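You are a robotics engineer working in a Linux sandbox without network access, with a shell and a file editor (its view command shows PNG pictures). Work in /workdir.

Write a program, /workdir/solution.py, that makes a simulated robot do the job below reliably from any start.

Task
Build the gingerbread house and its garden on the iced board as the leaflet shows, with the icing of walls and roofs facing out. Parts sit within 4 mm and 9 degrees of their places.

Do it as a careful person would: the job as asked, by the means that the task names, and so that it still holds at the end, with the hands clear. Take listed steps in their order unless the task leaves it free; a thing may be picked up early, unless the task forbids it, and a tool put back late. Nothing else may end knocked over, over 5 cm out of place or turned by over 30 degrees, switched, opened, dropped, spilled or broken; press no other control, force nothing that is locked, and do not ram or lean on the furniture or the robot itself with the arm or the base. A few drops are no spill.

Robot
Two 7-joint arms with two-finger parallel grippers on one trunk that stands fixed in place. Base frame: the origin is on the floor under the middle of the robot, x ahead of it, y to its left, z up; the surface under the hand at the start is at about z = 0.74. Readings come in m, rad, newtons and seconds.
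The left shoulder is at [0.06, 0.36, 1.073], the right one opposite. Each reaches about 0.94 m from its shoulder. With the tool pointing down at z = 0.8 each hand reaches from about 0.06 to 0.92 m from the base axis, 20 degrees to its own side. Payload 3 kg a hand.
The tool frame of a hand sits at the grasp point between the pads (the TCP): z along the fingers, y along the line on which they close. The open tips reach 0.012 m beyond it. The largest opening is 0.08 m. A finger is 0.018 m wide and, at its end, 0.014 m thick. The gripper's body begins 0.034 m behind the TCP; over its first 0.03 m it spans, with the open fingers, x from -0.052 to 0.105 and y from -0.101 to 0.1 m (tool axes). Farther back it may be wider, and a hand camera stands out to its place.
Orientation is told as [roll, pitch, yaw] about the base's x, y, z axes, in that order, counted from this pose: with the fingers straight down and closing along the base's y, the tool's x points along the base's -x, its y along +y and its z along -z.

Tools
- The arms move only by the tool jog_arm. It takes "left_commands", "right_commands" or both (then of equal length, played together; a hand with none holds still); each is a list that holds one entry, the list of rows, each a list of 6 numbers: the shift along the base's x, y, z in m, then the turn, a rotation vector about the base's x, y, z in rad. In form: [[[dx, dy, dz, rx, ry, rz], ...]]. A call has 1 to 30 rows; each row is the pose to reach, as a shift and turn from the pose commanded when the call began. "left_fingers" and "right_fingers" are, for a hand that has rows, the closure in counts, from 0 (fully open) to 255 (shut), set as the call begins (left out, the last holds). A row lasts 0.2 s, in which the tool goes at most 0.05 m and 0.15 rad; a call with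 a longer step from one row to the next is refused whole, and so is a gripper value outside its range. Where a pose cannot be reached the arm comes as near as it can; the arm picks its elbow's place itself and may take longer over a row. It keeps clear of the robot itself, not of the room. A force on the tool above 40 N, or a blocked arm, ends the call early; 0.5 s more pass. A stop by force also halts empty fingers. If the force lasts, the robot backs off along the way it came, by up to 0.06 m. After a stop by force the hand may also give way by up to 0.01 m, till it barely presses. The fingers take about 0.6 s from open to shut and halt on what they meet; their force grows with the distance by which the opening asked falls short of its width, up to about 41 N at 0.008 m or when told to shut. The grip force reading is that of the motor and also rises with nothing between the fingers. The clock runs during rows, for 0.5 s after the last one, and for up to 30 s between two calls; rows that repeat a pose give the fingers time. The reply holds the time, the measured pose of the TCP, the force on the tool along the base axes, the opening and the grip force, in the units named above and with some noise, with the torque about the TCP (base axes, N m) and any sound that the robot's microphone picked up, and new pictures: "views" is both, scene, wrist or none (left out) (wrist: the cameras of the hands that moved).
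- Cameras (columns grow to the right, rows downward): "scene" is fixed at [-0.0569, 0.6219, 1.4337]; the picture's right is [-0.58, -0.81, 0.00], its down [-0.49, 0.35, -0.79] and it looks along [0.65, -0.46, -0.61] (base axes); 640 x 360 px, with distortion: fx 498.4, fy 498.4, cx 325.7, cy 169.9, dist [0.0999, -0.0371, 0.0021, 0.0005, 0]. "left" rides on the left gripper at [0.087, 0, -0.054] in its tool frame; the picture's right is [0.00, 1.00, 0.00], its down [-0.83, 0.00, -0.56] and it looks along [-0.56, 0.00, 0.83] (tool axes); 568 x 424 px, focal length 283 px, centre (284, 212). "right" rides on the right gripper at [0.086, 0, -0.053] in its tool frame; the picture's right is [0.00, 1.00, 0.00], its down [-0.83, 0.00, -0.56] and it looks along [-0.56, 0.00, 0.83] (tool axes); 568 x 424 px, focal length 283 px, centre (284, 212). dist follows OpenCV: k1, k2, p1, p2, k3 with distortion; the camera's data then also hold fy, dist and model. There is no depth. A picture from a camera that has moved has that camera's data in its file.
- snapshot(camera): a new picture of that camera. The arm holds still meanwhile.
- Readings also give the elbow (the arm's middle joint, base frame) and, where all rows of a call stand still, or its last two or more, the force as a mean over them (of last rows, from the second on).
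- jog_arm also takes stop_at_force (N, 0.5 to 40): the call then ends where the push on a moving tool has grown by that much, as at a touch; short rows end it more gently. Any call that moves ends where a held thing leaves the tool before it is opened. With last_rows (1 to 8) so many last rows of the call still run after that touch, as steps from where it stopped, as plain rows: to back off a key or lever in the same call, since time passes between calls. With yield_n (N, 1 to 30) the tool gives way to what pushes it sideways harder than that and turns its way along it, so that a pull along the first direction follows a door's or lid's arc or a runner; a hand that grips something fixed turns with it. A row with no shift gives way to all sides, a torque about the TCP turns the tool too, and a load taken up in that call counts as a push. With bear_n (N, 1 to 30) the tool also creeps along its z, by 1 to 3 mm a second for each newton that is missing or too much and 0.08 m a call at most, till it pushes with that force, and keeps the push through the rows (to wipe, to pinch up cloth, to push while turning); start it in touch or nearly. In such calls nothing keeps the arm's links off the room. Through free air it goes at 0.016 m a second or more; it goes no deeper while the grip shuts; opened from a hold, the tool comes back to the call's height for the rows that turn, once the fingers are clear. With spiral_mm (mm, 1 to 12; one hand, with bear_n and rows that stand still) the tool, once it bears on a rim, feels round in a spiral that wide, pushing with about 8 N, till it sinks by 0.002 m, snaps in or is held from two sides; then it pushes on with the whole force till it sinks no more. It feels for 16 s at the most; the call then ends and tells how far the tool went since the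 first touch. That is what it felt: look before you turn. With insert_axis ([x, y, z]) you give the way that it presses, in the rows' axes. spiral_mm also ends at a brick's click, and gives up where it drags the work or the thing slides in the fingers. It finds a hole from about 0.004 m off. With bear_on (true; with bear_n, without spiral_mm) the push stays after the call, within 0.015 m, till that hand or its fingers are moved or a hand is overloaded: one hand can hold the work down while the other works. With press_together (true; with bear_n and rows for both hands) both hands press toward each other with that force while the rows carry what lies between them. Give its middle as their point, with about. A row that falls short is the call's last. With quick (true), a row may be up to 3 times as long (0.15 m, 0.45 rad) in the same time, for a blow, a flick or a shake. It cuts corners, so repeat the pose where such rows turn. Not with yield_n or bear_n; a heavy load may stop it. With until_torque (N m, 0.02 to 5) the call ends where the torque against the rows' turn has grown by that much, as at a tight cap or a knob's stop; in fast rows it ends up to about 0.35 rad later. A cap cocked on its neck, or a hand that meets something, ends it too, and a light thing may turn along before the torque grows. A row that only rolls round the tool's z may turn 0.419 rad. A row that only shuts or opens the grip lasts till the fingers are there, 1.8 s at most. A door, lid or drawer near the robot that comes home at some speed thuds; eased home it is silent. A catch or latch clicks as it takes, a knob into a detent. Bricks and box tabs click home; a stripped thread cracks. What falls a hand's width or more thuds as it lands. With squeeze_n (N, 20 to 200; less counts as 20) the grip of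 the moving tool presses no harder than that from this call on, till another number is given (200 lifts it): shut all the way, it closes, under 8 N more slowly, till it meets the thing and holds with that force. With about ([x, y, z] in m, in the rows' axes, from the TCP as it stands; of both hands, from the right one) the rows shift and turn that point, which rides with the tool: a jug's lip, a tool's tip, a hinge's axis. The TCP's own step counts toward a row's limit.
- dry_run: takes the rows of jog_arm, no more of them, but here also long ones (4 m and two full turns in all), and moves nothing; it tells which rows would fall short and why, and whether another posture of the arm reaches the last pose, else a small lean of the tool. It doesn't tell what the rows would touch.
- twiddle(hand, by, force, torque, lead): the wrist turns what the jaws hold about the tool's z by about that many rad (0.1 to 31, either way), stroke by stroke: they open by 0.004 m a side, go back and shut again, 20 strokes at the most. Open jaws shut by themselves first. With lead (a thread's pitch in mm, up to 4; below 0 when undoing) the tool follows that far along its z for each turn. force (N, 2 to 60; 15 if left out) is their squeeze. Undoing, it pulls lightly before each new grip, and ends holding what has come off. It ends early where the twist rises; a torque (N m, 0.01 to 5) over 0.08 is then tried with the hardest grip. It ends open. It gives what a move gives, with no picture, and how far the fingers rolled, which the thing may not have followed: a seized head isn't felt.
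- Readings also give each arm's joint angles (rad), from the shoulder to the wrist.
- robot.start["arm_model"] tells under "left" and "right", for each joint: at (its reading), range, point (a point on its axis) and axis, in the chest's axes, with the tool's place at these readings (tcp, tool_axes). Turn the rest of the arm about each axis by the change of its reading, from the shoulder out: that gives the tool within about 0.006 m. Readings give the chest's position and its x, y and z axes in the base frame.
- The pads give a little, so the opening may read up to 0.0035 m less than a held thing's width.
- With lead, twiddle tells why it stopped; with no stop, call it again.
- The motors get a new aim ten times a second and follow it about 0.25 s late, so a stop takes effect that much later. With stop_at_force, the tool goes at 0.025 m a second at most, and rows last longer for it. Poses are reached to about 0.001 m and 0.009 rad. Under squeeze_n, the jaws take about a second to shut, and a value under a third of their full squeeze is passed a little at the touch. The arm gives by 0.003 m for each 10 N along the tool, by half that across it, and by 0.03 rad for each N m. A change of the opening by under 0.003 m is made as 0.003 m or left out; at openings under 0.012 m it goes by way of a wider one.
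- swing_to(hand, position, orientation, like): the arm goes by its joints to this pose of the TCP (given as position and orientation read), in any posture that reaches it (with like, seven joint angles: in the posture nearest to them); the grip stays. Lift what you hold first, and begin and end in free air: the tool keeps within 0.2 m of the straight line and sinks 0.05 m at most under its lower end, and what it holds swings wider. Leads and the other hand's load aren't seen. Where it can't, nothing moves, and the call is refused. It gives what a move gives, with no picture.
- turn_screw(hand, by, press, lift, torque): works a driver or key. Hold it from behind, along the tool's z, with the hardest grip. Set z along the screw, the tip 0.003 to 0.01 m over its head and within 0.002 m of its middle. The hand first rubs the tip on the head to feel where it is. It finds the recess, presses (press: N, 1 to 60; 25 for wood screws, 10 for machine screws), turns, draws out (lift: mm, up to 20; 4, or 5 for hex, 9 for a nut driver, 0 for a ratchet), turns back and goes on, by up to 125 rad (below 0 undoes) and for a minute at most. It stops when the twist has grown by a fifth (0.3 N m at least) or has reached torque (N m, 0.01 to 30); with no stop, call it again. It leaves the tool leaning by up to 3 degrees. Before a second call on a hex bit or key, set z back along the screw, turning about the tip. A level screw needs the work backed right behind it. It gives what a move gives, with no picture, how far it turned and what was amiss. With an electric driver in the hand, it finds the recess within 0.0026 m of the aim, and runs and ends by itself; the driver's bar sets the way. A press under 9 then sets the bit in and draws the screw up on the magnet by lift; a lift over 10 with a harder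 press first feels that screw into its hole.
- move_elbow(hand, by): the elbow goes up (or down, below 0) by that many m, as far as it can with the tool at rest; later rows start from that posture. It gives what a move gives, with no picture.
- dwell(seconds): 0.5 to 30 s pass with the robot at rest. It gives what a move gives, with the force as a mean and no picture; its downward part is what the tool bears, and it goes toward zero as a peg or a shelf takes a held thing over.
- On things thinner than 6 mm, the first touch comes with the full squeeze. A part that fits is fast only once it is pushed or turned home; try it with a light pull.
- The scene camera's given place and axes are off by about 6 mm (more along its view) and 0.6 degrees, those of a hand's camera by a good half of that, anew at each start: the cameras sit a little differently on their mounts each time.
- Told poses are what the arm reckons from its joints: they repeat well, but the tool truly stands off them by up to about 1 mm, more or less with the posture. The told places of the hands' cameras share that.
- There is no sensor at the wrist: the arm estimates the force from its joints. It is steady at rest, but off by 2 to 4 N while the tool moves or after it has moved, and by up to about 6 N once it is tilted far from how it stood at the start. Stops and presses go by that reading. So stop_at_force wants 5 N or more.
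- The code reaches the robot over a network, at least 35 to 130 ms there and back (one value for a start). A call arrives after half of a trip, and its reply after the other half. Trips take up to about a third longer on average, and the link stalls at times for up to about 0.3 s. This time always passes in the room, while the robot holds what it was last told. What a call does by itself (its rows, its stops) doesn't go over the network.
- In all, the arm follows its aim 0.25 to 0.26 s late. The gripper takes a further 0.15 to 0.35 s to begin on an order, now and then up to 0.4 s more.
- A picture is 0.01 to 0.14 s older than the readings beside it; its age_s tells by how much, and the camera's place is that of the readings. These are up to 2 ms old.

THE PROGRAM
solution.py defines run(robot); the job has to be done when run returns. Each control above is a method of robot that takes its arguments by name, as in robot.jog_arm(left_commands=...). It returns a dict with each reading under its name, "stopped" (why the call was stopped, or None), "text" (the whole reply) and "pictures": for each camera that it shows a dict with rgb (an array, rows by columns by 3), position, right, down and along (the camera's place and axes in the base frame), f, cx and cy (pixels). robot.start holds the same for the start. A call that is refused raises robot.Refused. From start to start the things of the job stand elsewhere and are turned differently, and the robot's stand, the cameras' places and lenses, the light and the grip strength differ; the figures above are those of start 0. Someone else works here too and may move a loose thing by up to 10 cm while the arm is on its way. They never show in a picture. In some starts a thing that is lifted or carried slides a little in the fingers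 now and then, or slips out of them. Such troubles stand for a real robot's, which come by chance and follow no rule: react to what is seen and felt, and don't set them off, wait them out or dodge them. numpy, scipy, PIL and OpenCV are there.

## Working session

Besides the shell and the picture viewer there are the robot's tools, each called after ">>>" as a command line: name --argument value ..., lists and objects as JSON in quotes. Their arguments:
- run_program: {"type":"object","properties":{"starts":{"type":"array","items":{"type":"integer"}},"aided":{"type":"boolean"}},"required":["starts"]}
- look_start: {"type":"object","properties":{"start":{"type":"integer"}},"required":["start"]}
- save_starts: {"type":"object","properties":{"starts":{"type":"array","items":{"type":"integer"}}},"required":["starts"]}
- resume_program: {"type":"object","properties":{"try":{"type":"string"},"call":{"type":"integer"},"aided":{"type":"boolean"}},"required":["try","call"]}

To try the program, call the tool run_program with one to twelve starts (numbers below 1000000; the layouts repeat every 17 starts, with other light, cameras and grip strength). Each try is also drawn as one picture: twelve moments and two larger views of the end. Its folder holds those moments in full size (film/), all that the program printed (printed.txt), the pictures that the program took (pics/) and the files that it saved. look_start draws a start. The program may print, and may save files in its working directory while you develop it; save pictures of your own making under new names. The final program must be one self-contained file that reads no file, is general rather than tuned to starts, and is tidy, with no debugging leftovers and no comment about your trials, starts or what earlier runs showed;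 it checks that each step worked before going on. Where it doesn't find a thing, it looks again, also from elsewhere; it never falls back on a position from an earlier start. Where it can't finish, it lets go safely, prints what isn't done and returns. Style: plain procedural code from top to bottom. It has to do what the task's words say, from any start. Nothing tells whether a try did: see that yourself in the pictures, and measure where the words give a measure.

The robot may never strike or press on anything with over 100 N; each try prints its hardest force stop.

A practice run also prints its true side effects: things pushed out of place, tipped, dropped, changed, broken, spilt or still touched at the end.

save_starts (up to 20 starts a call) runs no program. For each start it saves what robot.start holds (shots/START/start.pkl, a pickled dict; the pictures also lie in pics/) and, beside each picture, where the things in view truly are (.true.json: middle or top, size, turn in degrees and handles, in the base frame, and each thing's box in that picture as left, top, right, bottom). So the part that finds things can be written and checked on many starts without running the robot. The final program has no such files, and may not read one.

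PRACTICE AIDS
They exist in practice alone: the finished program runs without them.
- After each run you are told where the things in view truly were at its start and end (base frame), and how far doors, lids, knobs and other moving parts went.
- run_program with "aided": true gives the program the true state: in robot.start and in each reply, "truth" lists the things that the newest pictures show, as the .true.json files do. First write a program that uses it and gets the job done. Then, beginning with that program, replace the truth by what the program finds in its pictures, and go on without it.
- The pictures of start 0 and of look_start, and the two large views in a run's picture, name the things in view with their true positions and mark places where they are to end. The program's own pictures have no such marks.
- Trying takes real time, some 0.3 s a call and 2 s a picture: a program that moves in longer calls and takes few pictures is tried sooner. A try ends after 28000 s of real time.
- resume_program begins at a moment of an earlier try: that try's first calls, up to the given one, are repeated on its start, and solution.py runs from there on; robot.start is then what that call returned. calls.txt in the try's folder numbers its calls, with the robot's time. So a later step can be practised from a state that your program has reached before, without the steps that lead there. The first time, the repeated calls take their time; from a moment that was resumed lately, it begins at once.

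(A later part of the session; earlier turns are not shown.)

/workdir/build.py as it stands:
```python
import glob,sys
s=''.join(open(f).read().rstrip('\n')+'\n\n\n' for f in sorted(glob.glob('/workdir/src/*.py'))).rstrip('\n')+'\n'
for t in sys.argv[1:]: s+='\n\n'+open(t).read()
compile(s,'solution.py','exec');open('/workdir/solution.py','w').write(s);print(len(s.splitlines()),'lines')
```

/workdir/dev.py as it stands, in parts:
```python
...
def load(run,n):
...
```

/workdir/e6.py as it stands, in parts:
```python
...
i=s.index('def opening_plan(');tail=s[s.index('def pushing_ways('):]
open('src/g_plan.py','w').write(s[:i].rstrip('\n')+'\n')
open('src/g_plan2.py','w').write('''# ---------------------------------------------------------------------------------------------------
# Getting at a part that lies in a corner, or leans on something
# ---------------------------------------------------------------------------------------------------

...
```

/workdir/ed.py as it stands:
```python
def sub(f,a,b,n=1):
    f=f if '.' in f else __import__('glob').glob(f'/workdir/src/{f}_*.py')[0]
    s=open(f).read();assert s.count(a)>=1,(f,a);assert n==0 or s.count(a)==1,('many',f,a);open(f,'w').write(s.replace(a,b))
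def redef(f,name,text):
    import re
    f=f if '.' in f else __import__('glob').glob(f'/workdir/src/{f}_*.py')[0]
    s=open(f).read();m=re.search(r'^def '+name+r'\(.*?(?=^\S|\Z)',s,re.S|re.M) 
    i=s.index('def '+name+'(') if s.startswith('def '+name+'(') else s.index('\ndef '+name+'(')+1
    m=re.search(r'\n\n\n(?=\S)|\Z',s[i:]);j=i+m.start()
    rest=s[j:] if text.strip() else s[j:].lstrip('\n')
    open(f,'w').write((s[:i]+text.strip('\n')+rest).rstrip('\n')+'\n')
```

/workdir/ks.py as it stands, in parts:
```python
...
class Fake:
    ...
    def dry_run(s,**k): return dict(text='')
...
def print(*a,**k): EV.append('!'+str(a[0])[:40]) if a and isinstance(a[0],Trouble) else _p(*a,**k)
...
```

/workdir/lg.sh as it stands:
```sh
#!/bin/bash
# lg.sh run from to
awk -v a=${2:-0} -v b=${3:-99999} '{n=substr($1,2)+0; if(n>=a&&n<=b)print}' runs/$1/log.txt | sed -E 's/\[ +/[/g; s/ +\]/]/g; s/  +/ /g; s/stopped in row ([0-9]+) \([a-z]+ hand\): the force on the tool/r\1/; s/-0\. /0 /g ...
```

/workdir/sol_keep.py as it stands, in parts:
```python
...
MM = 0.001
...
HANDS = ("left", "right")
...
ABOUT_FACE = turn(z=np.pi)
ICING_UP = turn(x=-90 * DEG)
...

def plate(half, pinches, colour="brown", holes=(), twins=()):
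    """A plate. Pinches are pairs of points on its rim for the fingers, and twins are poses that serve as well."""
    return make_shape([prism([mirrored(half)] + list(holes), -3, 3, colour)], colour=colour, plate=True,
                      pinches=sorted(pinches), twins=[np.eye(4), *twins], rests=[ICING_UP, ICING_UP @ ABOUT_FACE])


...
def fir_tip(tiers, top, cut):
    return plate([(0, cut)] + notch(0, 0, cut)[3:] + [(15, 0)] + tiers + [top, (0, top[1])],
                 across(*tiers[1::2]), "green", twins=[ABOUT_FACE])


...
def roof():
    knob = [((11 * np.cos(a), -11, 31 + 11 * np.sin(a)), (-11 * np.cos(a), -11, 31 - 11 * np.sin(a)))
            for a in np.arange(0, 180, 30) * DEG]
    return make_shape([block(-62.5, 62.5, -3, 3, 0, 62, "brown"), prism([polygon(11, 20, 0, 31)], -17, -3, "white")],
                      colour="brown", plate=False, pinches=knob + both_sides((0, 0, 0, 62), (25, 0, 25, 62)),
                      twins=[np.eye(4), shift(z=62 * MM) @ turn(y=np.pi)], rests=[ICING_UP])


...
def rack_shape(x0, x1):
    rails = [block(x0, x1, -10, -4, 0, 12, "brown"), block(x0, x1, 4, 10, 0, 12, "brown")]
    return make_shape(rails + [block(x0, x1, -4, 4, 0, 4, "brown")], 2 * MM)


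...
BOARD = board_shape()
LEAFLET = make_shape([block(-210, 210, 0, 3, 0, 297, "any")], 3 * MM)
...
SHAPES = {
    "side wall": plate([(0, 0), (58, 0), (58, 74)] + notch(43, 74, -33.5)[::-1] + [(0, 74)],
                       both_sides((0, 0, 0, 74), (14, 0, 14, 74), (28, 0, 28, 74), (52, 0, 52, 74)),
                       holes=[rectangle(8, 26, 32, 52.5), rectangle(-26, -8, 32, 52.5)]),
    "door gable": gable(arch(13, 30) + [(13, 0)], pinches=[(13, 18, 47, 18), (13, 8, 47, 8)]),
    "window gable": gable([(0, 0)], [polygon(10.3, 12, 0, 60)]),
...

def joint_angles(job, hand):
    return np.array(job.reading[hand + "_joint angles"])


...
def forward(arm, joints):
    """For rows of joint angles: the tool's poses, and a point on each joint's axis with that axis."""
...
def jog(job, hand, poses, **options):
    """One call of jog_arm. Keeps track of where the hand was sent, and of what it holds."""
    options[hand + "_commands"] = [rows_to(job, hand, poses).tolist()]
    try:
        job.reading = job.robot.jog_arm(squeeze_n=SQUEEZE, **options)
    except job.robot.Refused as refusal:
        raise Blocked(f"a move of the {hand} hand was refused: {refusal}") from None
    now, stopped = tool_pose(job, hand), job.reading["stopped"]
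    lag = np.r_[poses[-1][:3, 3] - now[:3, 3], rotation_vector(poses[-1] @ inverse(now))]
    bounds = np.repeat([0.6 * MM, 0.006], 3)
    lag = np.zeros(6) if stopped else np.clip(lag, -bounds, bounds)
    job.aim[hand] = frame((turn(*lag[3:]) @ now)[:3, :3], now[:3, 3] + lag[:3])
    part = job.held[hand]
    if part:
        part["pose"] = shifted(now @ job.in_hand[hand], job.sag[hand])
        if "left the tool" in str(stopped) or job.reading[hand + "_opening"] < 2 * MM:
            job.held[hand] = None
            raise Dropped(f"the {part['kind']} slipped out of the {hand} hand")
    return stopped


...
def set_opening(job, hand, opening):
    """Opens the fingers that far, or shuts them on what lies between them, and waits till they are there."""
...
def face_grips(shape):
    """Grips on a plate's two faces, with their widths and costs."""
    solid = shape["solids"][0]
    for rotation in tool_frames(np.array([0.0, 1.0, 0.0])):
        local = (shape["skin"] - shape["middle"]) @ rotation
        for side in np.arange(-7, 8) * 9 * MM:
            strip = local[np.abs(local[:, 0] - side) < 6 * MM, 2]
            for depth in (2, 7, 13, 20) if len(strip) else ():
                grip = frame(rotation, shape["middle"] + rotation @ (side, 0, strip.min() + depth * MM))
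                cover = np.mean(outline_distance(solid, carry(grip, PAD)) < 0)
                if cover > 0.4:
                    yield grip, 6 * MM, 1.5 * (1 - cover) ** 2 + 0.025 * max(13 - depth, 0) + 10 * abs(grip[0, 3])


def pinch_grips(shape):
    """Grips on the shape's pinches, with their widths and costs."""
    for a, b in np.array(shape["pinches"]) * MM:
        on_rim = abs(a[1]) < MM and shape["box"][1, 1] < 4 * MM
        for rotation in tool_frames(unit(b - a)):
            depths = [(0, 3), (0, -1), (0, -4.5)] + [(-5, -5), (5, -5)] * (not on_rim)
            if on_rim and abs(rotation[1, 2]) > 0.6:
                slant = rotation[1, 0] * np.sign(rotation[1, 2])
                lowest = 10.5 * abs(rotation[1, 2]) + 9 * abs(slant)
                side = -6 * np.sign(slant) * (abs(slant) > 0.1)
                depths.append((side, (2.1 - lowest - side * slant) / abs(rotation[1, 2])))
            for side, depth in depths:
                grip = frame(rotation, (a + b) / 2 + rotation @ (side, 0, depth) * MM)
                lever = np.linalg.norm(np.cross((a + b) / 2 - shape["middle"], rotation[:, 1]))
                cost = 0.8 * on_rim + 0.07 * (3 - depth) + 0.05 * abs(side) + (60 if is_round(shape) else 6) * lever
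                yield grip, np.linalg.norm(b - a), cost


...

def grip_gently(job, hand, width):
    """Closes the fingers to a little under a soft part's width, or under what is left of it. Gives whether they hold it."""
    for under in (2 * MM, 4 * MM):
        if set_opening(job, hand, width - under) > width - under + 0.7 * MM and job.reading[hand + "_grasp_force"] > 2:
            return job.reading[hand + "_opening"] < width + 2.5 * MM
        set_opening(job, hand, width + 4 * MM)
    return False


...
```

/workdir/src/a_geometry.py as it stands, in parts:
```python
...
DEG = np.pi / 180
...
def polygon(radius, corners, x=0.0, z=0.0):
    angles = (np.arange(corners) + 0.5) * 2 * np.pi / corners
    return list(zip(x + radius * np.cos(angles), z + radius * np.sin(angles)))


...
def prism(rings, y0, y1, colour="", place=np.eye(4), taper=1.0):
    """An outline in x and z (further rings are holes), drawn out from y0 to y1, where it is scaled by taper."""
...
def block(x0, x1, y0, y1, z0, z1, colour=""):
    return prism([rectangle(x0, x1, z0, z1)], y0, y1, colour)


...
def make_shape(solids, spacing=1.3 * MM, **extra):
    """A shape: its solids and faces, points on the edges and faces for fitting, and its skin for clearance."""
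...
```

```bash
cd /workdir && cat > x_dry.py <<'E'
import pickle
np.set_printoptions(suppress=True,linewidth=170,precision=2)
def restore(robot,f):
    d=pickle.load(open(f,'rb'))
    job=SimpleNamespace(robot=robot,random=np.random.default_rng(1),watching=None,overview=[],doubts=[],**{k:d[k] for k in('reading','table','in_hand','width','mount','balance','lens','arms','aim','setbacks','offset','bias','sag')})
    job.parts=[dict(kind=k,shape=SHAPES[k],pose=T) for k,T in d['parts']];job.held={h:job.parts[i[0]] if i else None for h,i in d['held'].items()}
    job.board=dict(shape=BOARD,pose=d['board']);job.leaflet=dict(shape=LEAFLET,pose=d['leaflet'],margin=3*MM);job.fixtures=[job.leaflet,job.board]
    for T,b in d['racks']: job.fixtures.append(dict(shape=rack_shape(b[0,0]/MM,b[1,0]/MM),pose=T))
    return job,d
def run(robot):
    job,d=restore(robot,'/workdir/runs/020_start129/d0268_trouble.pkl')
    for h in HANDS:
        J=joint_angles(job,h);print(h,job.aim[h][:3,3],job.aim[h][:3,2],job.aim[h][:3,0],J,forward(job.arms[h],J[None])[1][0,[3,5,6]].ravel())
    for h in HANDS:
        for name,dl in (('up',(0,0,1)),('back',(-1,0,0)),('fwd',(1,0,0)),('+y',(0,1,0)),('-y',(0,-1,0))):
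            rows=[list(np.array(dl)*k*.02)+[0,0,0] for k in range(1,11)]
            print(h,name,robot.dry_run(**{h+'_commands':[rows]})['text'][:230])
E
python build.py x_dry.py
```

```text
2664 lines
```

>>> resume_program --try "runs/020_start129" --call 268

```text
start 129: the program ran to its end; ended at 482 s after 10 calls; force stops 0; side effects: gb door is still touched; picture: runs/022_start129/film.png
truly, at the start (base frame, m): gingerbread side wall middle [0.63, 0.245, 0.781], turned -90.0 degrees; gingerbread side wall middle [0.63, -0.245, 0.781], turned -90.0 degrees; gingerbread door gable middle [0.705, 0.245, 0.796], turned -90.0 degrees; gingerbread window gable middle [0.705, -0.245, 0.796], turned -90.0 degrees; gingerbread roof middle [0.401, 0.235, 0.75], turned -6.0 degrees; gingerbread roof middle [0.445, -0.286, 0.75], turned -1.0 degrees; gingerbread ridge middle [0.56, 0.245, 0.763], turned -90.0 degrees; gingerbread chimney middle [0.493, 0.386, 0.76], turned 21.0 degrees; gingerbread door middle [0.49, -0.41, 0.769], turned -90.0 degrees; tall fir foot middle [0.63, 0.385, 0.788], turned -90.0 degrees; tall fir tip middle [0.705, 0.385, 0.79], turned -90.0 degrees; short fir foot middle [0.63, -0.385, 0.776], turned -90.0 degrees; short fir tip middle [0.705, -0.385, 0.777], turned -90.0 degrees; gingerbread fence middle [0.56, -0.22, 0.764], turned -90.0 degrees; gingerbread fence middle [0.56, -0.33, 0.764], turned -90.0 degrees; gumdrop middle [0.416, 0.35, 0.752], turned -137.0 degrees
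truly, at the end (base frame, m): gingerbread side wall middle [0.61, 0.033, 0.791], turned 180.0 degrees; gingerbread side wall middle [0.61, -0.034, 0.791], turned 0.0 degrees; gingerbread door gable middle [0.567, 0.0, 0.814], turned -90.0 degrees; gingerbread window gable middle [0.653, 0.0, 0.814], turned 90.0 degrees; gingerbread roof middle [0.401, 0.235, 0.75], turned -6.0 degrees; gingerbread roof middle [0.445, -0.286, 0.75], turned -1.0 degrees; gingerbread ridge middle [0.56, 0.245, 0.763], turned -90.0 degrees; gingerbread chimney middle [0.493, 0.386, 0.76], turned 21.0 degrees; gingerbread door middle [0.519, 0.192, 0.942], turned 91.0 degrees; tall fir foot middle [0.63, 0.385, 0.788], turned -90.0 degrees; tall fir tip middle [0.705, 0.385, 0.79], turned -90.0 degrees; short fir foot middle [0.63, -0.385, 0.776], turned -90.0 degrees; short fir tip middle [0.705, -0.385, 0.777], turned -90.0 degrees; gingerbread fence middle [0.56, -0.22, 0.764], turned -90.0 degrees; gingerbread fence middle [0.56, -0.33, 0.764], turned -90.0 degrees; gumdrop middle [0.416, 0.35, 0.752], turned -137.0 degrees
left [0.52 0.2  0.96] [ 0.01 -0.71 -0.7 ] [ 0.01 -0.7   0.71] [-0.14  0.    0.27  2.45  1.09  0.92  0.92] [0.14 0.35 1.39 0.45 0.31 1.15 0.52 0.27 1.03]
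right [0.37 0.22 0.88] [ 0.88 -0.39 -0.28] [0.45 0.87 0.19] [ 1.01  0.91  0.48  1.54 -1.51  1.75 -2.07] [ 0.18 -0.09  1.21  0.19  0.24  1.    0.29  0.26  0.91]
left up every row is in reach
left back left hand would fall short: row 9, 10 (row 9: the arm would meet the other arm; short by 0.008 m and 0.0 rad; no clear posture reaches the last pose from here; it does with the tool turned by [0.0, 0.367, -0.367] rad about the bas
left fwd every row is in reach
left +y every row is in reach
left -y every row is in reach
right up right hand would fall short: row 3, 4, 5, 6, 7, 8, 9, 10 (row 3: the arm would meet the other arm; short by 0.009 m and 0.0 rad; no clear posture reaches the last pose from here; it does with the tool turned by [0.122, 0.227, 0.05
right back right hand would fall short: row 1, 2, 3, 4, 5, 6, 7, 8, 9, 10 (row 1: the arm would meet the other arm; short by 0.02 m and 0.0 rad; no clear posture reaches the last pose from here)
right fwd every row is in reach
right +y right hand would fall short: row 1, 2, 3, 4, 5, 6, 7, 8, 9, 10 (row 1: the arm would meet the other arm; short by 0.019 m and 0.0 rad; no clear posture reaches the last pose from here)
right -y every row is in reach
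```

```bash
cd /workdir && export OMP_NUM_THREADS=1 OPENBLAS_NUM_THREADS=1; cat t47.py; python t47.py 020_start119 020_start127 2>&1 | cut -c1-170 | head -70; grep -n "TROUBLE\|ROUGH\|PUSH" runs/020_start120/log.txt | cut -c1-170 | head -40
```

```text
from dev import *
import sys,os
for run in sys.argv[1:]:
    last=None;out=[]
    for f in sorted(glob.glob(f'runs/{run}/d*_held.pkl')):
        d=ld(f);h=d['hand'];k=d['parts'][d['held'][h][0]][0];r=d['reading']
        key=(k,h,round(d['width'][h]*1000))
        if key!=last or d['calls']-lc>15: out.append(f"{d['calls']}:{k[-7:]}/{h[0]}{key[2]}:{r[h+'_opening']*1000:.1f},{r[h+'_grasp_force']:.0f}")
        last=key;lc=d['calls']
    print(run,*out)
020_start119 117:de wall/l6:6.3,27 148:de wall/r6:6.1,27 177:w gable/r6:5.9,20 205:r gable/l6:5.5,19 246:door/l6:6.3,29 276:roof/l22:19.5,17 310:roof/l22:19.5,18 345:ridg
020_start127 85:de wall/l6:6.2,20 115:de wall/r6:6.2,21 143:w gable/r6:6.0,22 173:r gable/l6:6.2,21 216:door/l6:6.5,21 244:roof/l22:17.4,21 275:roof/l22:17.9,21 304:roof/
142:[524 939s] TROUBLE the short fir tip has not stayed where it was let go s0.04 n229
164:[618 1120s] ROUGH short fir tip 7s r w53 p[-12  -3  20] z[-0.01  0.03 -1.  ] c2.7 g1.9 s0.0
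167:[627 1147s] TROUBLE the right hand did not get hold of the short fir tip: stopped in row 6 (right hand): the force on the tool changed by as much as was asked; the co
177:[659 1208s] ROUGH short fir tip 7s r w57 p[-7 -3 20] z[ 0.1   0.07 -0.99] c2.7 g1.1 s0.0
180:[668 1240s] TROUBLE the right hand did not get hold of the short fir tip: stopped in row 6 (right hand): the force on the tool changed by as much as was asked; the co
188:[701 1307s] ROUGH short fir tip 7s r w55 p[-11  -1  22] z[ 0.    0.04 -1.  ] c3.5 g1.4 s0.0
192:[713 1338s] TROUBLE the short fir tip is stuck: stopped in row 4 (right hand): the force on the tool changed by as much as was asked; the commanded pose now lies on t
203:[743 1393s] ROUGH short fir tip 5s r w46 p[ -3 -11  15] z[-0.27  0.03 -0.96] c3.4 g1.0 s0.0
206:[752 1423s] TROUBLE the right hand did not get hold of the short fir tip: stopped in row 5 (right hand): the force on the tool changed by as much as was asked; the co
232:[852 1629s] TROUBLE the roof is not seen where it was s0.92 n166
263:[957 1862s] TROUBLE no way was found to move the roof s0.72 n354
294:[1058 2064s] TROUBLE the left hand cannot make way s0.84 n280
297:[1061 2084s] TROUBLE the left hand cannot make way s0.84 n280
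347:[1216 2276s] TROUBLE the side wall does not go in s0.91 n522
400:[1385 2464s] TROUBLE the side wall does not go in s0.92 n493
450:[1542 2645s] TROUBLE the side wall does not go in s0.89 n528
499:[1681 2803s] TROUBLE the side wall does not go in s0.96 n441
548:[1827 2969s] TROUBLE the side wall does not go in s0.96 n487
610:[2041 3290s] TROUBLE the side wall does not go in s0.80 n459
```

```bash
cd /workdir && export OMP_NUM_THREADS=1 OPENBLAS_NUM_THREADS=1; python t47.py 020_start119 020_start127 020_start123 2>&1 | fold -w 200; ./lg.sh 020_start120 495 800 190 | grep -v "watch\|STEP" | head -60
```

```text
020_start119 117:de wall/l6:6.3,27 148:de wall/r6:6.1,27 177:w gable/r6:5.9,20 205:r gable/l6:5.5,19 246:door/l6:6.3,29 276:roof/l22:19.5,17 310:roof/l22:19.5,18 345:ridge/l6:6.1,20 380:chimney/l23:22
.9,7 406:ir foot/l6:6.5,24 435:ir foot/r6:6.3,29 465:fir tip/l37:34.2,17 495:fir tip/r32:29.8,17 528:gumdrop/l17:15.3,20 564:gumdrop/r17:15.1,19 593:gumdrop/r17:14.9,19 629:gumdrop/l17:15.1,19 666:fen
ce/r6:5.7,19 696:fence/r6:5.9,19
020_start127 85:de wall/l6:6.2,20 115:de wall/r6:6.2,21 143:w gable/r6:6.0,22 173:r gable/l6:6.2,21 216:door/l6:6.5,21 244:roof/l22:17.4,21 275:roof/l22:17.9,21 304:roof/l22:17.7,21 332:ridge/l6:5.5,2
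1 357:chimney/l27:27.0,6 383:ir foot/l6:6.0,21 412:ir foot/r6:5.7,20 444:fir tip/l37:34.8,21 507:fir tip/l6:6.5,21 582:ir foot/l6:6.0,21 623:fir tip/l37:34.6,21 652:fir tip/r32:29.6,21 684:gumdrop/l17
:14.0,21 716:gumdrop/r17:15.6,21 774:gumdrop/l17:15.3,21 807:gumdrop/l17:15.1,21 840:gumdrop/r17:14.8,21 869:gumdrop/l17:14.8,21 900:fence/r6:6.5,21 1007:fence/r74:68.4,21 1066:fence/l40:36.4,21 1084:
fence/r6:6.2,21
020_start123 88:de wall/l6:6.2,21 117:de wall/r6:6.2,21 147:w gable/r6:6.5,21 176:r gable/l6:6.2,21 220:door/l6:6.0,21 361:roof/l22:19.0,21 390:roof/l22:19.0,21 513:roof/l22:16.9,21 546:roof/l22:16.9,
21 597:roof/l22:16.9,20
[496 890s] PLACED tall fir tip s0.83 n352 stay/2 [0.3 0.2 0.1][0.1 0. 0.3] TRUE[0.4 0.7 1.2] y0 tilt0
[496 890s] PLAN short fir tip 1s r w32 p[0 0 49] z[0. 0 -1.] c1.8 g8.0 s0.0 > r w32 p[0 0 49] z[0. 0 -1.] c1.8 g6.9 s0.0 GOAL
[503 905s] grip s0.77 c1.0 n163 stay/2 [0.2 0.2 0.2][0.1 0.1 -0.] TRUE[-0.4 0.8 0.9] y-90 tilt0
[507 912s] opening 0.0294 F [-0.2, -1.2, 2.1]
[512 920s] held s0.63 n326 MOVED from 0.48/5 ch [-0.7 -1.2 -1.8][-1.3 0.4 -0.7] goal [-1. -1.7 74.9][-1.2 0.4 -0.9] TRUE[0.4 1. 1.2] y-1 tilt3
[516 924s] held s0.60 n309 stay/5 ch [-0.1 0.1 0.][0. 0 -0.] goal [-0.3 0.1 59.8][-0.3 0.1 0.2] TRUE[-0.2 0.6 1.2] y0 tilt2
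[520 934s] held s0.60 n184 MOVED from 0.47/5 ch [0.5 0.4 0.3][1.8 -0.6 -1.1] goal [0.6 0.5 0.9][1.5 -0.5 -0.9] TRUE[-1. 1.1 0.2] y0 tilt2
[524 939s] TROUBLE the short fir tip has not stayed where it was let go s0.04 n229
[557 1012s] REVIEW short fir foot [-1.8 0.3 0.8][-0.2 13. -0.5] s0.05
[557 1012s] REVIEW short fir tip lost s0.00
[557 1012s] search short fir tip None
[557 1012s] search short fir tip None
[557 1012s] NEAR [0.76 -0.11 0.78] 5s missing ['short fir tip'] 0
[593 1078s] TABLE 1s missing [] 0
[593 1078s] PLAN short fir foot 2s r w6 p[11 0 33] z[0. 0.5 -0.87] c0.6 g8.0 s0.3 > r w6 p[11 0 33] z[0. 0.5 -0.87] c0.7 g8.0 s0.0 GOAL
[599 1095s] grip s0.73 c1.0 n161 stay/2 [0.1 0. 0.][0. 0 -0.] TRUE[-0.4 1.4 0.7] y-90 tilt13
[603 1103s] opening 0.0057 F [3.1, 1.7, 2.0]
[608 1107s] held s0.93 n320 stay/1 ch [0 -0.2 -0.][0 0 -0.1] goal [0 -0.7 28.][-0.1 -0.1 -0.3] TRUE[0.1 0.8 0.6] y-90 tilt0
[611 1111s] held s0.86 n320 stay/2 ch [-0.1 -0.3 -0.3][-0.1 0. -0.] goal [-0.6 0.5 11.7][-0.1 -0.1 -0.3] TRUE[0.7 0.6 -0.2] y-90 tilt0
[614 1115s] held s0.91 n264 stay/1 ch [0. -0.2 -0.2][-0.1 0 -0.] goal [1. -0.3 0.1][-0.1 -0.1 -0.3] TRUE[0.1 1.4 0.5] y-90 tilt0
[618 1120s] PLACED short fir foot s0.90 n417 stay/1 [1. -0.1 -0.1][0.1 0. -0.3] TRUE[0.1 1.2 0.7] y-90 tilt0
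[618 1120s] PLAN short fir tip 0s None
[618 1120s] try without ['fence'] False
[618 1120s] try without ['fence', 'fence'] False
[618 1120s] try without ['fence', 'fence', 'yellow gumdrop'] False
[618 1120s] PLAN short fir tip 0s None
[618 1120s] ROUGH short fir tip 7s r w53 p[-12 -3 20] z[-0.01 0.03 -1.] c2.7 g1.9 s0.0
[624 1141s] grip s0.82 c1.0 n131 stay/2 [0 0.5 -0.][-0.1 0 0.2] TRUE[3.9 1.2 -0.6] y169 tilt94
[626 1143s] STOP right r6 changed by as muc F [0.8, -0.6, 2.1] at [0.7354, -0.2053, 0.7631]
[627 1147s] TROUBLE the right hand did not get hold of the short fir tip: r6 changed by as much as was asked; the commanded pose now lies on the row's line, as far along as the tool got s0.8
[659 1208s] REVIEW fence lost s0.09
[659 1208s] search fence s0.77 [711.9 -213.3 744.3][-17.9 -17.9 88.8]
[659 1208s] NEAR [0.75 -0.2 0.76] 4s missing [] 0
[659 1208s] PLAN short fir tip 0s None
[659 1208s] try without ['fence'] False
[659 1208s] try without ['fence', 'fence'] False
[659 1208s] try without ['fence', 'fence', 'yellow gumdrop'] False
[659 1208s] PLAN short fir tip 0s None
[659 1208s] ROUGH short fir tip 7s r w57 p[-7 -3 20] z[0.1 0.07 -0.99] c2.7 g1.1 s0.0
[665 1235s] grip s0.61 c1.0 n239 stay/5 [-0.3 -0.4 0.1][0 0 -0.] TRUE[4.2 1.6 -0.7] y169 tilt94
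[667 1237s] STOP right r6 changed by as muc F [0.1, 0.7, 3.4] at [0.739, -0.2067, 0.7642]
[668 1240s] TROUBLE the right hand did not get hold of the short fir tip: r6 changed by as much as was asked; the commanded pose now lies on the row's line, as far along as the tool got s0.6
[701 1307s] NEAR [0.75 -0.2 0.76] 3s missing [] 0
[701 1307s] PLAN short fir tip 0s None
[701 1307s] try without ['fence'] False
[701 1307s] try without ['fence', 'fence'] False
[701 1307s] try without ['fence', 'fence', 'yellow gumdrop'] False
[701 1307s] PLAN short fir tip 0s None
[701 1307s] ROUGH short fir tip 7s r w55 p[-11 -1 22] z[0. 0.04 -1.] c3.5 g1.4 s0.0
[705 1325s] grip s0.80 c1.0 n176 stay/2 [0.5 0.4 0.3][-0.1 0. 0.2] TRUE[3.8 1.2 -1.] y169 tilt94
[710 1332s] opening 0.0473 F [-6.7, 9.6, 3.5]
[711 1332s] STOP right r4 changed by as muc F [-0.1, 5.6, 4.4] at [0.7319, -0.1938, 0.7574]
[713 1338s] TROUBLE the short fir tip is stuck: r4 changed by as much as was asked; the commanded pose now lies on the row's line, as far along as the tool got s0.80 n176
[743 1393s] REVIEW side wall [0.5 2.8 0.][0 0 0.9] s0.18
[743 1393s] REVIEW ridge [-1.4 1.3 -0.6][0 0. 0.8] s0.62
[743 1393s] REVIEW short fir tip [-2.1 4.5 -4.3][-1.4 -0.9 -13.5] s0.62
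[743 1393s] NEAR [0.75 -0.19 0.76] 4s missing [] 0
[743 1393s] PLAN short fir tip 0s None
[743 1393s] try without ['fence'] False
[743 1393s] try without ['fence', 'fence'] False
```

```bash
cd /workdir && export OMP_NUM_THREADS=1 OPENBLAS_NUM_THREADS=1; cat > e11.py <<'E'
from ed import *
# 1 gentle grips
sub('b','''    knob = [((11 * np.cos(a), -11, 31 + 11 * np.sin(a)), (-11 * np.cos(a), -11, 31 - 11 * np.sin(a)))
            for a in np.arange(0, 180, 30) * DEG]
    return make_shape([block(-62.5, 62.5, -3, 3, 0, 62, "brown"), prism([polygon(11, 20, 0, 31)], -17, -3, "white")],''',
'''    knob = [((x, -11, 31 + z), (-x, -11, 31 - z)) for x, z in polygon(10.5, 12)[:6]]
    return make_shape([block(-62.5, 62.5, -3, 3, 0, 62, "brown"), prism([polygon(10.5, 20, 0, 31)], -17, -3, "white")],''')
sub('b','''def plate(half, pinches, colour="brown", holes=(), twins=()):''','''def plate(half, pinches, colour="brown", holes=(), twins=(), **traits):''')
sub('b','''rests=[ICING_UP, ICING_UP @ ABOUT_FACE])''','''rests=[ICING_UP, ICING_UP @ ABOUT_FACE], **traits)''')
sub('b','"green", twins=[ABOUT_FACE])','"green", twins=[ABOUT_FACE], pointed=True)',0)
sub('g','''            depths = [(0, 3), (0, -1), (0, -4.5)] + [(-5, -5), (5, -5)] * (not on_rim)''',
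'''            depths = [(0, 3), (0, -1), (0, -3 if "pointed" in shape else -4.5)] + [(-5, -5), (5, -5)] * (not on_rim)''')
sub('g','''+ 10 * abs(grip[0, 3])''','''+ 25 * abs(grip[0, 3])''')
sub('d','''        if "left the tool" in str(stopped) or job.reading[hand + "_opening"] < 2 * MM:''',
'''        if "left the tool" in str(stopped) or job.reading[hand + "_opening"] < 2 * MM or grip_force(job, hand) < 1:''')
sub('d','''def joint_angles(job, hand):''','''def grip_force(job, hand):
    return job.reading[hand + "_grasp_force"]


def joint_angles(job, hand):''')
redef('j','grip_gently','''
def grip(job, hand, shape, width):
    """Closes the fingers on a part of that width. Gives whether they hold it.

    Only a plate's faces bear the whole squeeze. Elsewhere the fingers go just far enough to press lightly."""
    if width < THIN:
        return 2.5 * MM < set_opening(job, hand, 0) < width + 2.5 * MM
    for under in np.array((2, 4) if "soft" in shape else (3.5, 5.5, 7.5)) * MM:
        if set_opening(job, hand, width - under) > width - under + 0.7 * MM and grip_force(job, hand) > 1500 * under:
            return True
        set_opening(job, hand, width + 4 * MM)
    return False
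''')
E
grep -n "def polygon" -A4 src/a_geometry.py; grep -n "def make_shape" -A25 src/a_geometry.py; grep -n "def with_known" -A32 src/c_vision.py; grep -n "def fit_pose" -A50 src/c_vision.py
```

```text
118:def polygon(radius, corners, x=0.0, z=0.0):
119-    angles = (np.arange(corners) + 0.5) * 2 * np.pi / corners
120-    return list(zip(x + radius * np.cos(angles), z + radius * np.sin(angles)))
121-
122-
243:def make_shape(solids, spacing=1.3 * MM, **extra):
244-    """A shape: its solids and faces, points on the edges and faces for fitting, and its skin for clearance."""
245-    edges = [prism_edges(solid, spacing) for solid in solids]
246-    faces = [face for solid in solids for face in prism_faces(solid)]
247-    spread = [face_points(face, 4 * spacing) for face in faces]
248-    corners = np.unique(np.vstack([rings[0] for rings, _, _ in faces]).round(6), axis=0)
249-    skin = np.vstack([corners, np.vstack(edges)[::3, :3], np.vstack(spread)[:, :3]])
250-    box = np.array([corners.min(0), corners.max(0)])
251-    return dict(solids=solids, faces=faces, corners=corners, skin=skin, box=box, middle=box.mean(0),
252-                radius=np.linalg.norm(corners - box.mean(0), axis=1).max(), edges=np.vstack(edges),
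253-                edge_colours=np.repeat([solid["colour"] for solid in solids], [len(rows) for rows in edges]),
254-                surface=np.vstack(spread),
255-                surface_colours=np.repeat([face[2] for face in faces], [len(rows) for rows in spread]), **extra)
256-
257-
258-def squashed(shape, grip, share):
259-    """The shape as it looks when the fingers in this grip squeeze it to that share of its width."""
260-    solids = []
261-    for solid in shape["solids"]:
262-        local = inverse(solid["place"]) @ grip
263-        line, centre = local[:3, 1], local[:3, 3]
264-        rings = [ring - (1 - share) * np.outer((ring - centre[::2]) @ line[::2], line[::2]) for ring in solid["rings"]]
265-        ends = [y - (1 - share) * (y - centre[1]) * line[1] ** 2 for y in (solid["low"][1], solid["high"][1])]
266-        solids.append(prism([ring / MM for ring in rings], *np.array(ends) / MM, solid["colour"], solid["place"],
267-                            solid["taper"]))
268-    return shape | make_shape(solids)
64:def with_known(view, things):
65-    """The view with a drawing of what is known to be in it: for each pixel, the depth and the colour."""
66-    depth = np.full(view["size"][::-1], 9, np.float32)
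67-    known = np.zeros(depth.shape, np.uint8)
68-    for faces, pose in things:
69-        to_camera = inverse(view["camera"]) @ pose
70-        eye = inverse(to_camera)[:3, 3]
71-        for rings, normal, colour in faces:
72-            offset = normal @ (rings[0][0] - eye)
73-            if offset > -1e-5:
74-                continue
75-            rings = [carry(to_camera, ring) for ring in rings]
76-            rings = [ring if ring[:, 2].min() > 5 * MM else cut_at_lens(ring) for ring in rings]
77-            if not len(rings[0]):
78-                continue
79-            rings = [ring[:, :2] / ring[:, 2:] * view["f"] + view["centre"] for ring in rings if len(ring)]
80-            low = np.maximum(rings[0].min(0), 0).astype(int)
81-            high = np.minimum(rings[0].max(0) + 2, view["size"]).astype(int)
82-            if (high <= low).any():
83-                continue
84-            mask = np.zeros((high - low)[::-1], np.uint8)
85-            cv2.fillPoly(mask, [np.rint((ring - low) * 8).astype(np.int32) for ring in rings], 1, shift=3)
86-            facing = to_camera[:3, :3] @ normal / offset
87-            us, vs = [(np.arange(low[k], high[k]) - view["centre"][k]) / view["f"] for k in (0, 1)]
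88-            here = 1 / np.maximum(facing[0] * us + facing[1] * vs[:, None] + facing[2], 0.1)
89-            patch = np.s_[low[1]:high[1], low[0]:high[0]]
90-            nearer = (mask > 0) & (here < depth[patch])
91-            depth[patch][nearer], known[patch][nearer] = here[nearer], COLOURS.index(colour)
92-    return dict(view, depth=cv2.erode(depth, np.ones((3, 3), np.uint8)), known=known, gains={})
93-
94-
95-def pixel_index(view, points):
96-    """Row and column of each point's pixel, and whether it is in the picture with nothing known before it."""
191:def fit_pose(shape, pose, views, spread, reaches, about=None, creases=False):
192-    """Moves a shape till its edges lie on those in the views.
193-
194-    The pose stays near its first value by spread: shifts and turns in the frame about, or the shape's middle.
195-    Gives the pose, the share of its edges that was found, and how many of their points were in sight."""
196-    about = pose @ shift(*shape["middle"]) if about is None else about
197-    held, twist = inverse(about) @ pose, np.zeros(6)
198-    for count, reach in enumerate(reaches):
199-        if count % 2 == 0:
200-            edges = [visible_edges(shape, pose, view, creases) for view in views]
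201-        matches = [(*match_edges(seen, pose, view, reach), seen["telling"]) for seen, view in zip(edges, views)]
202-        points, gradient, misses, weights, strength, telling = [np.concatenate(column) for column in zip(*matches)]
203-        effect = motion_effect(points, gradient, shifted(about, about[:3, :3] @ twist[:3]))
204-        step = robust_solve(effect, misses, weights, twist, spread, max(reach / 3, 0.7))
205-        twist += step
206-        pose = about @ from_twist(twist) @ held
207-    found = (strength > 0.35) & (np.abs(misses - effect @ step) < 1.2)
208-    return pose, (found & telling).sum() / (telling.sum() + 5), telling.sum()
```

```bash
cd /workdir && export OMP_NUM_THREADS=1 OPENBLAS_NUM_THREADS=1; cat > t49.py <<'E'
import pickle,glob,numpy as np
for run in sorted(glob.glob('runs/020_*')):
    R=[]
    for f in sorted(glob.glob(run+'/d*_placed.pkl'))+sorted(glob.glob(run+'/d*_grip.pkl')):
        d=pickle.load(open(f,'rb'))
        for h in('left','right'):
            if not d['held'][h]: R.append((d['reading'][h+'_opening']*1000,d['reading'][h+'_grasp_force']))
    R=np.array(R)
    print(run,[f"{a}-{b}: {R[m,1].mean():.2f} max{R[m,1].max():.1f} n{m.sum()}" for a,b in((0,15),(15,25),(25,50),(50,90)) for m in [(R[:,0]>a)&(R[:,0]<=b)] if m.any()])
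E
python t49.py
```

```text
runs/020_start119 ['0-15: 0.08 max0.2 n10', '15-25: 0.08 max0.2 n13', '25-50: 0.06 max0.2 n15', '50-90: 0.04 max0.2 n38']
runs/020_start120 ['0-15: 0.03 max0.2 n15', '15-25: 0.03 max0.1 n13', '25-50: 0.05 max0.1 n15', '50-90: 0.06 max0.2 n53']
runs/020_start123 ['0-15: 0.06 max0.1 n5', '15-25: 0.08 max0.2 n4', '25-50: 0.02 max0.1 n14', '50-90: 0.07 max0.1 n23']
runs/020_start125 ['0-15: 0.07 max0.2 n12', '15-25: 0.07 max0.2 n15', '25-50: 0.04 max0.1 n18', '50-90: 0.07 max0.2 n47']
runs/020_start127 ['0-15: 0.05 max0.1 n13', '15-25: 0.06 max0.1 n16', '25-50: 0.07 max0.1 n20', '50-90: 0.06 max0.2 n54']
runs/020_start129 ['0-15: 0.07 max0.2 n19', '15-25: 0.07 max0.2 n23', '25-50: 0.06 max0.2 n14', '50-90: 0.06 max0.2 n56']
```

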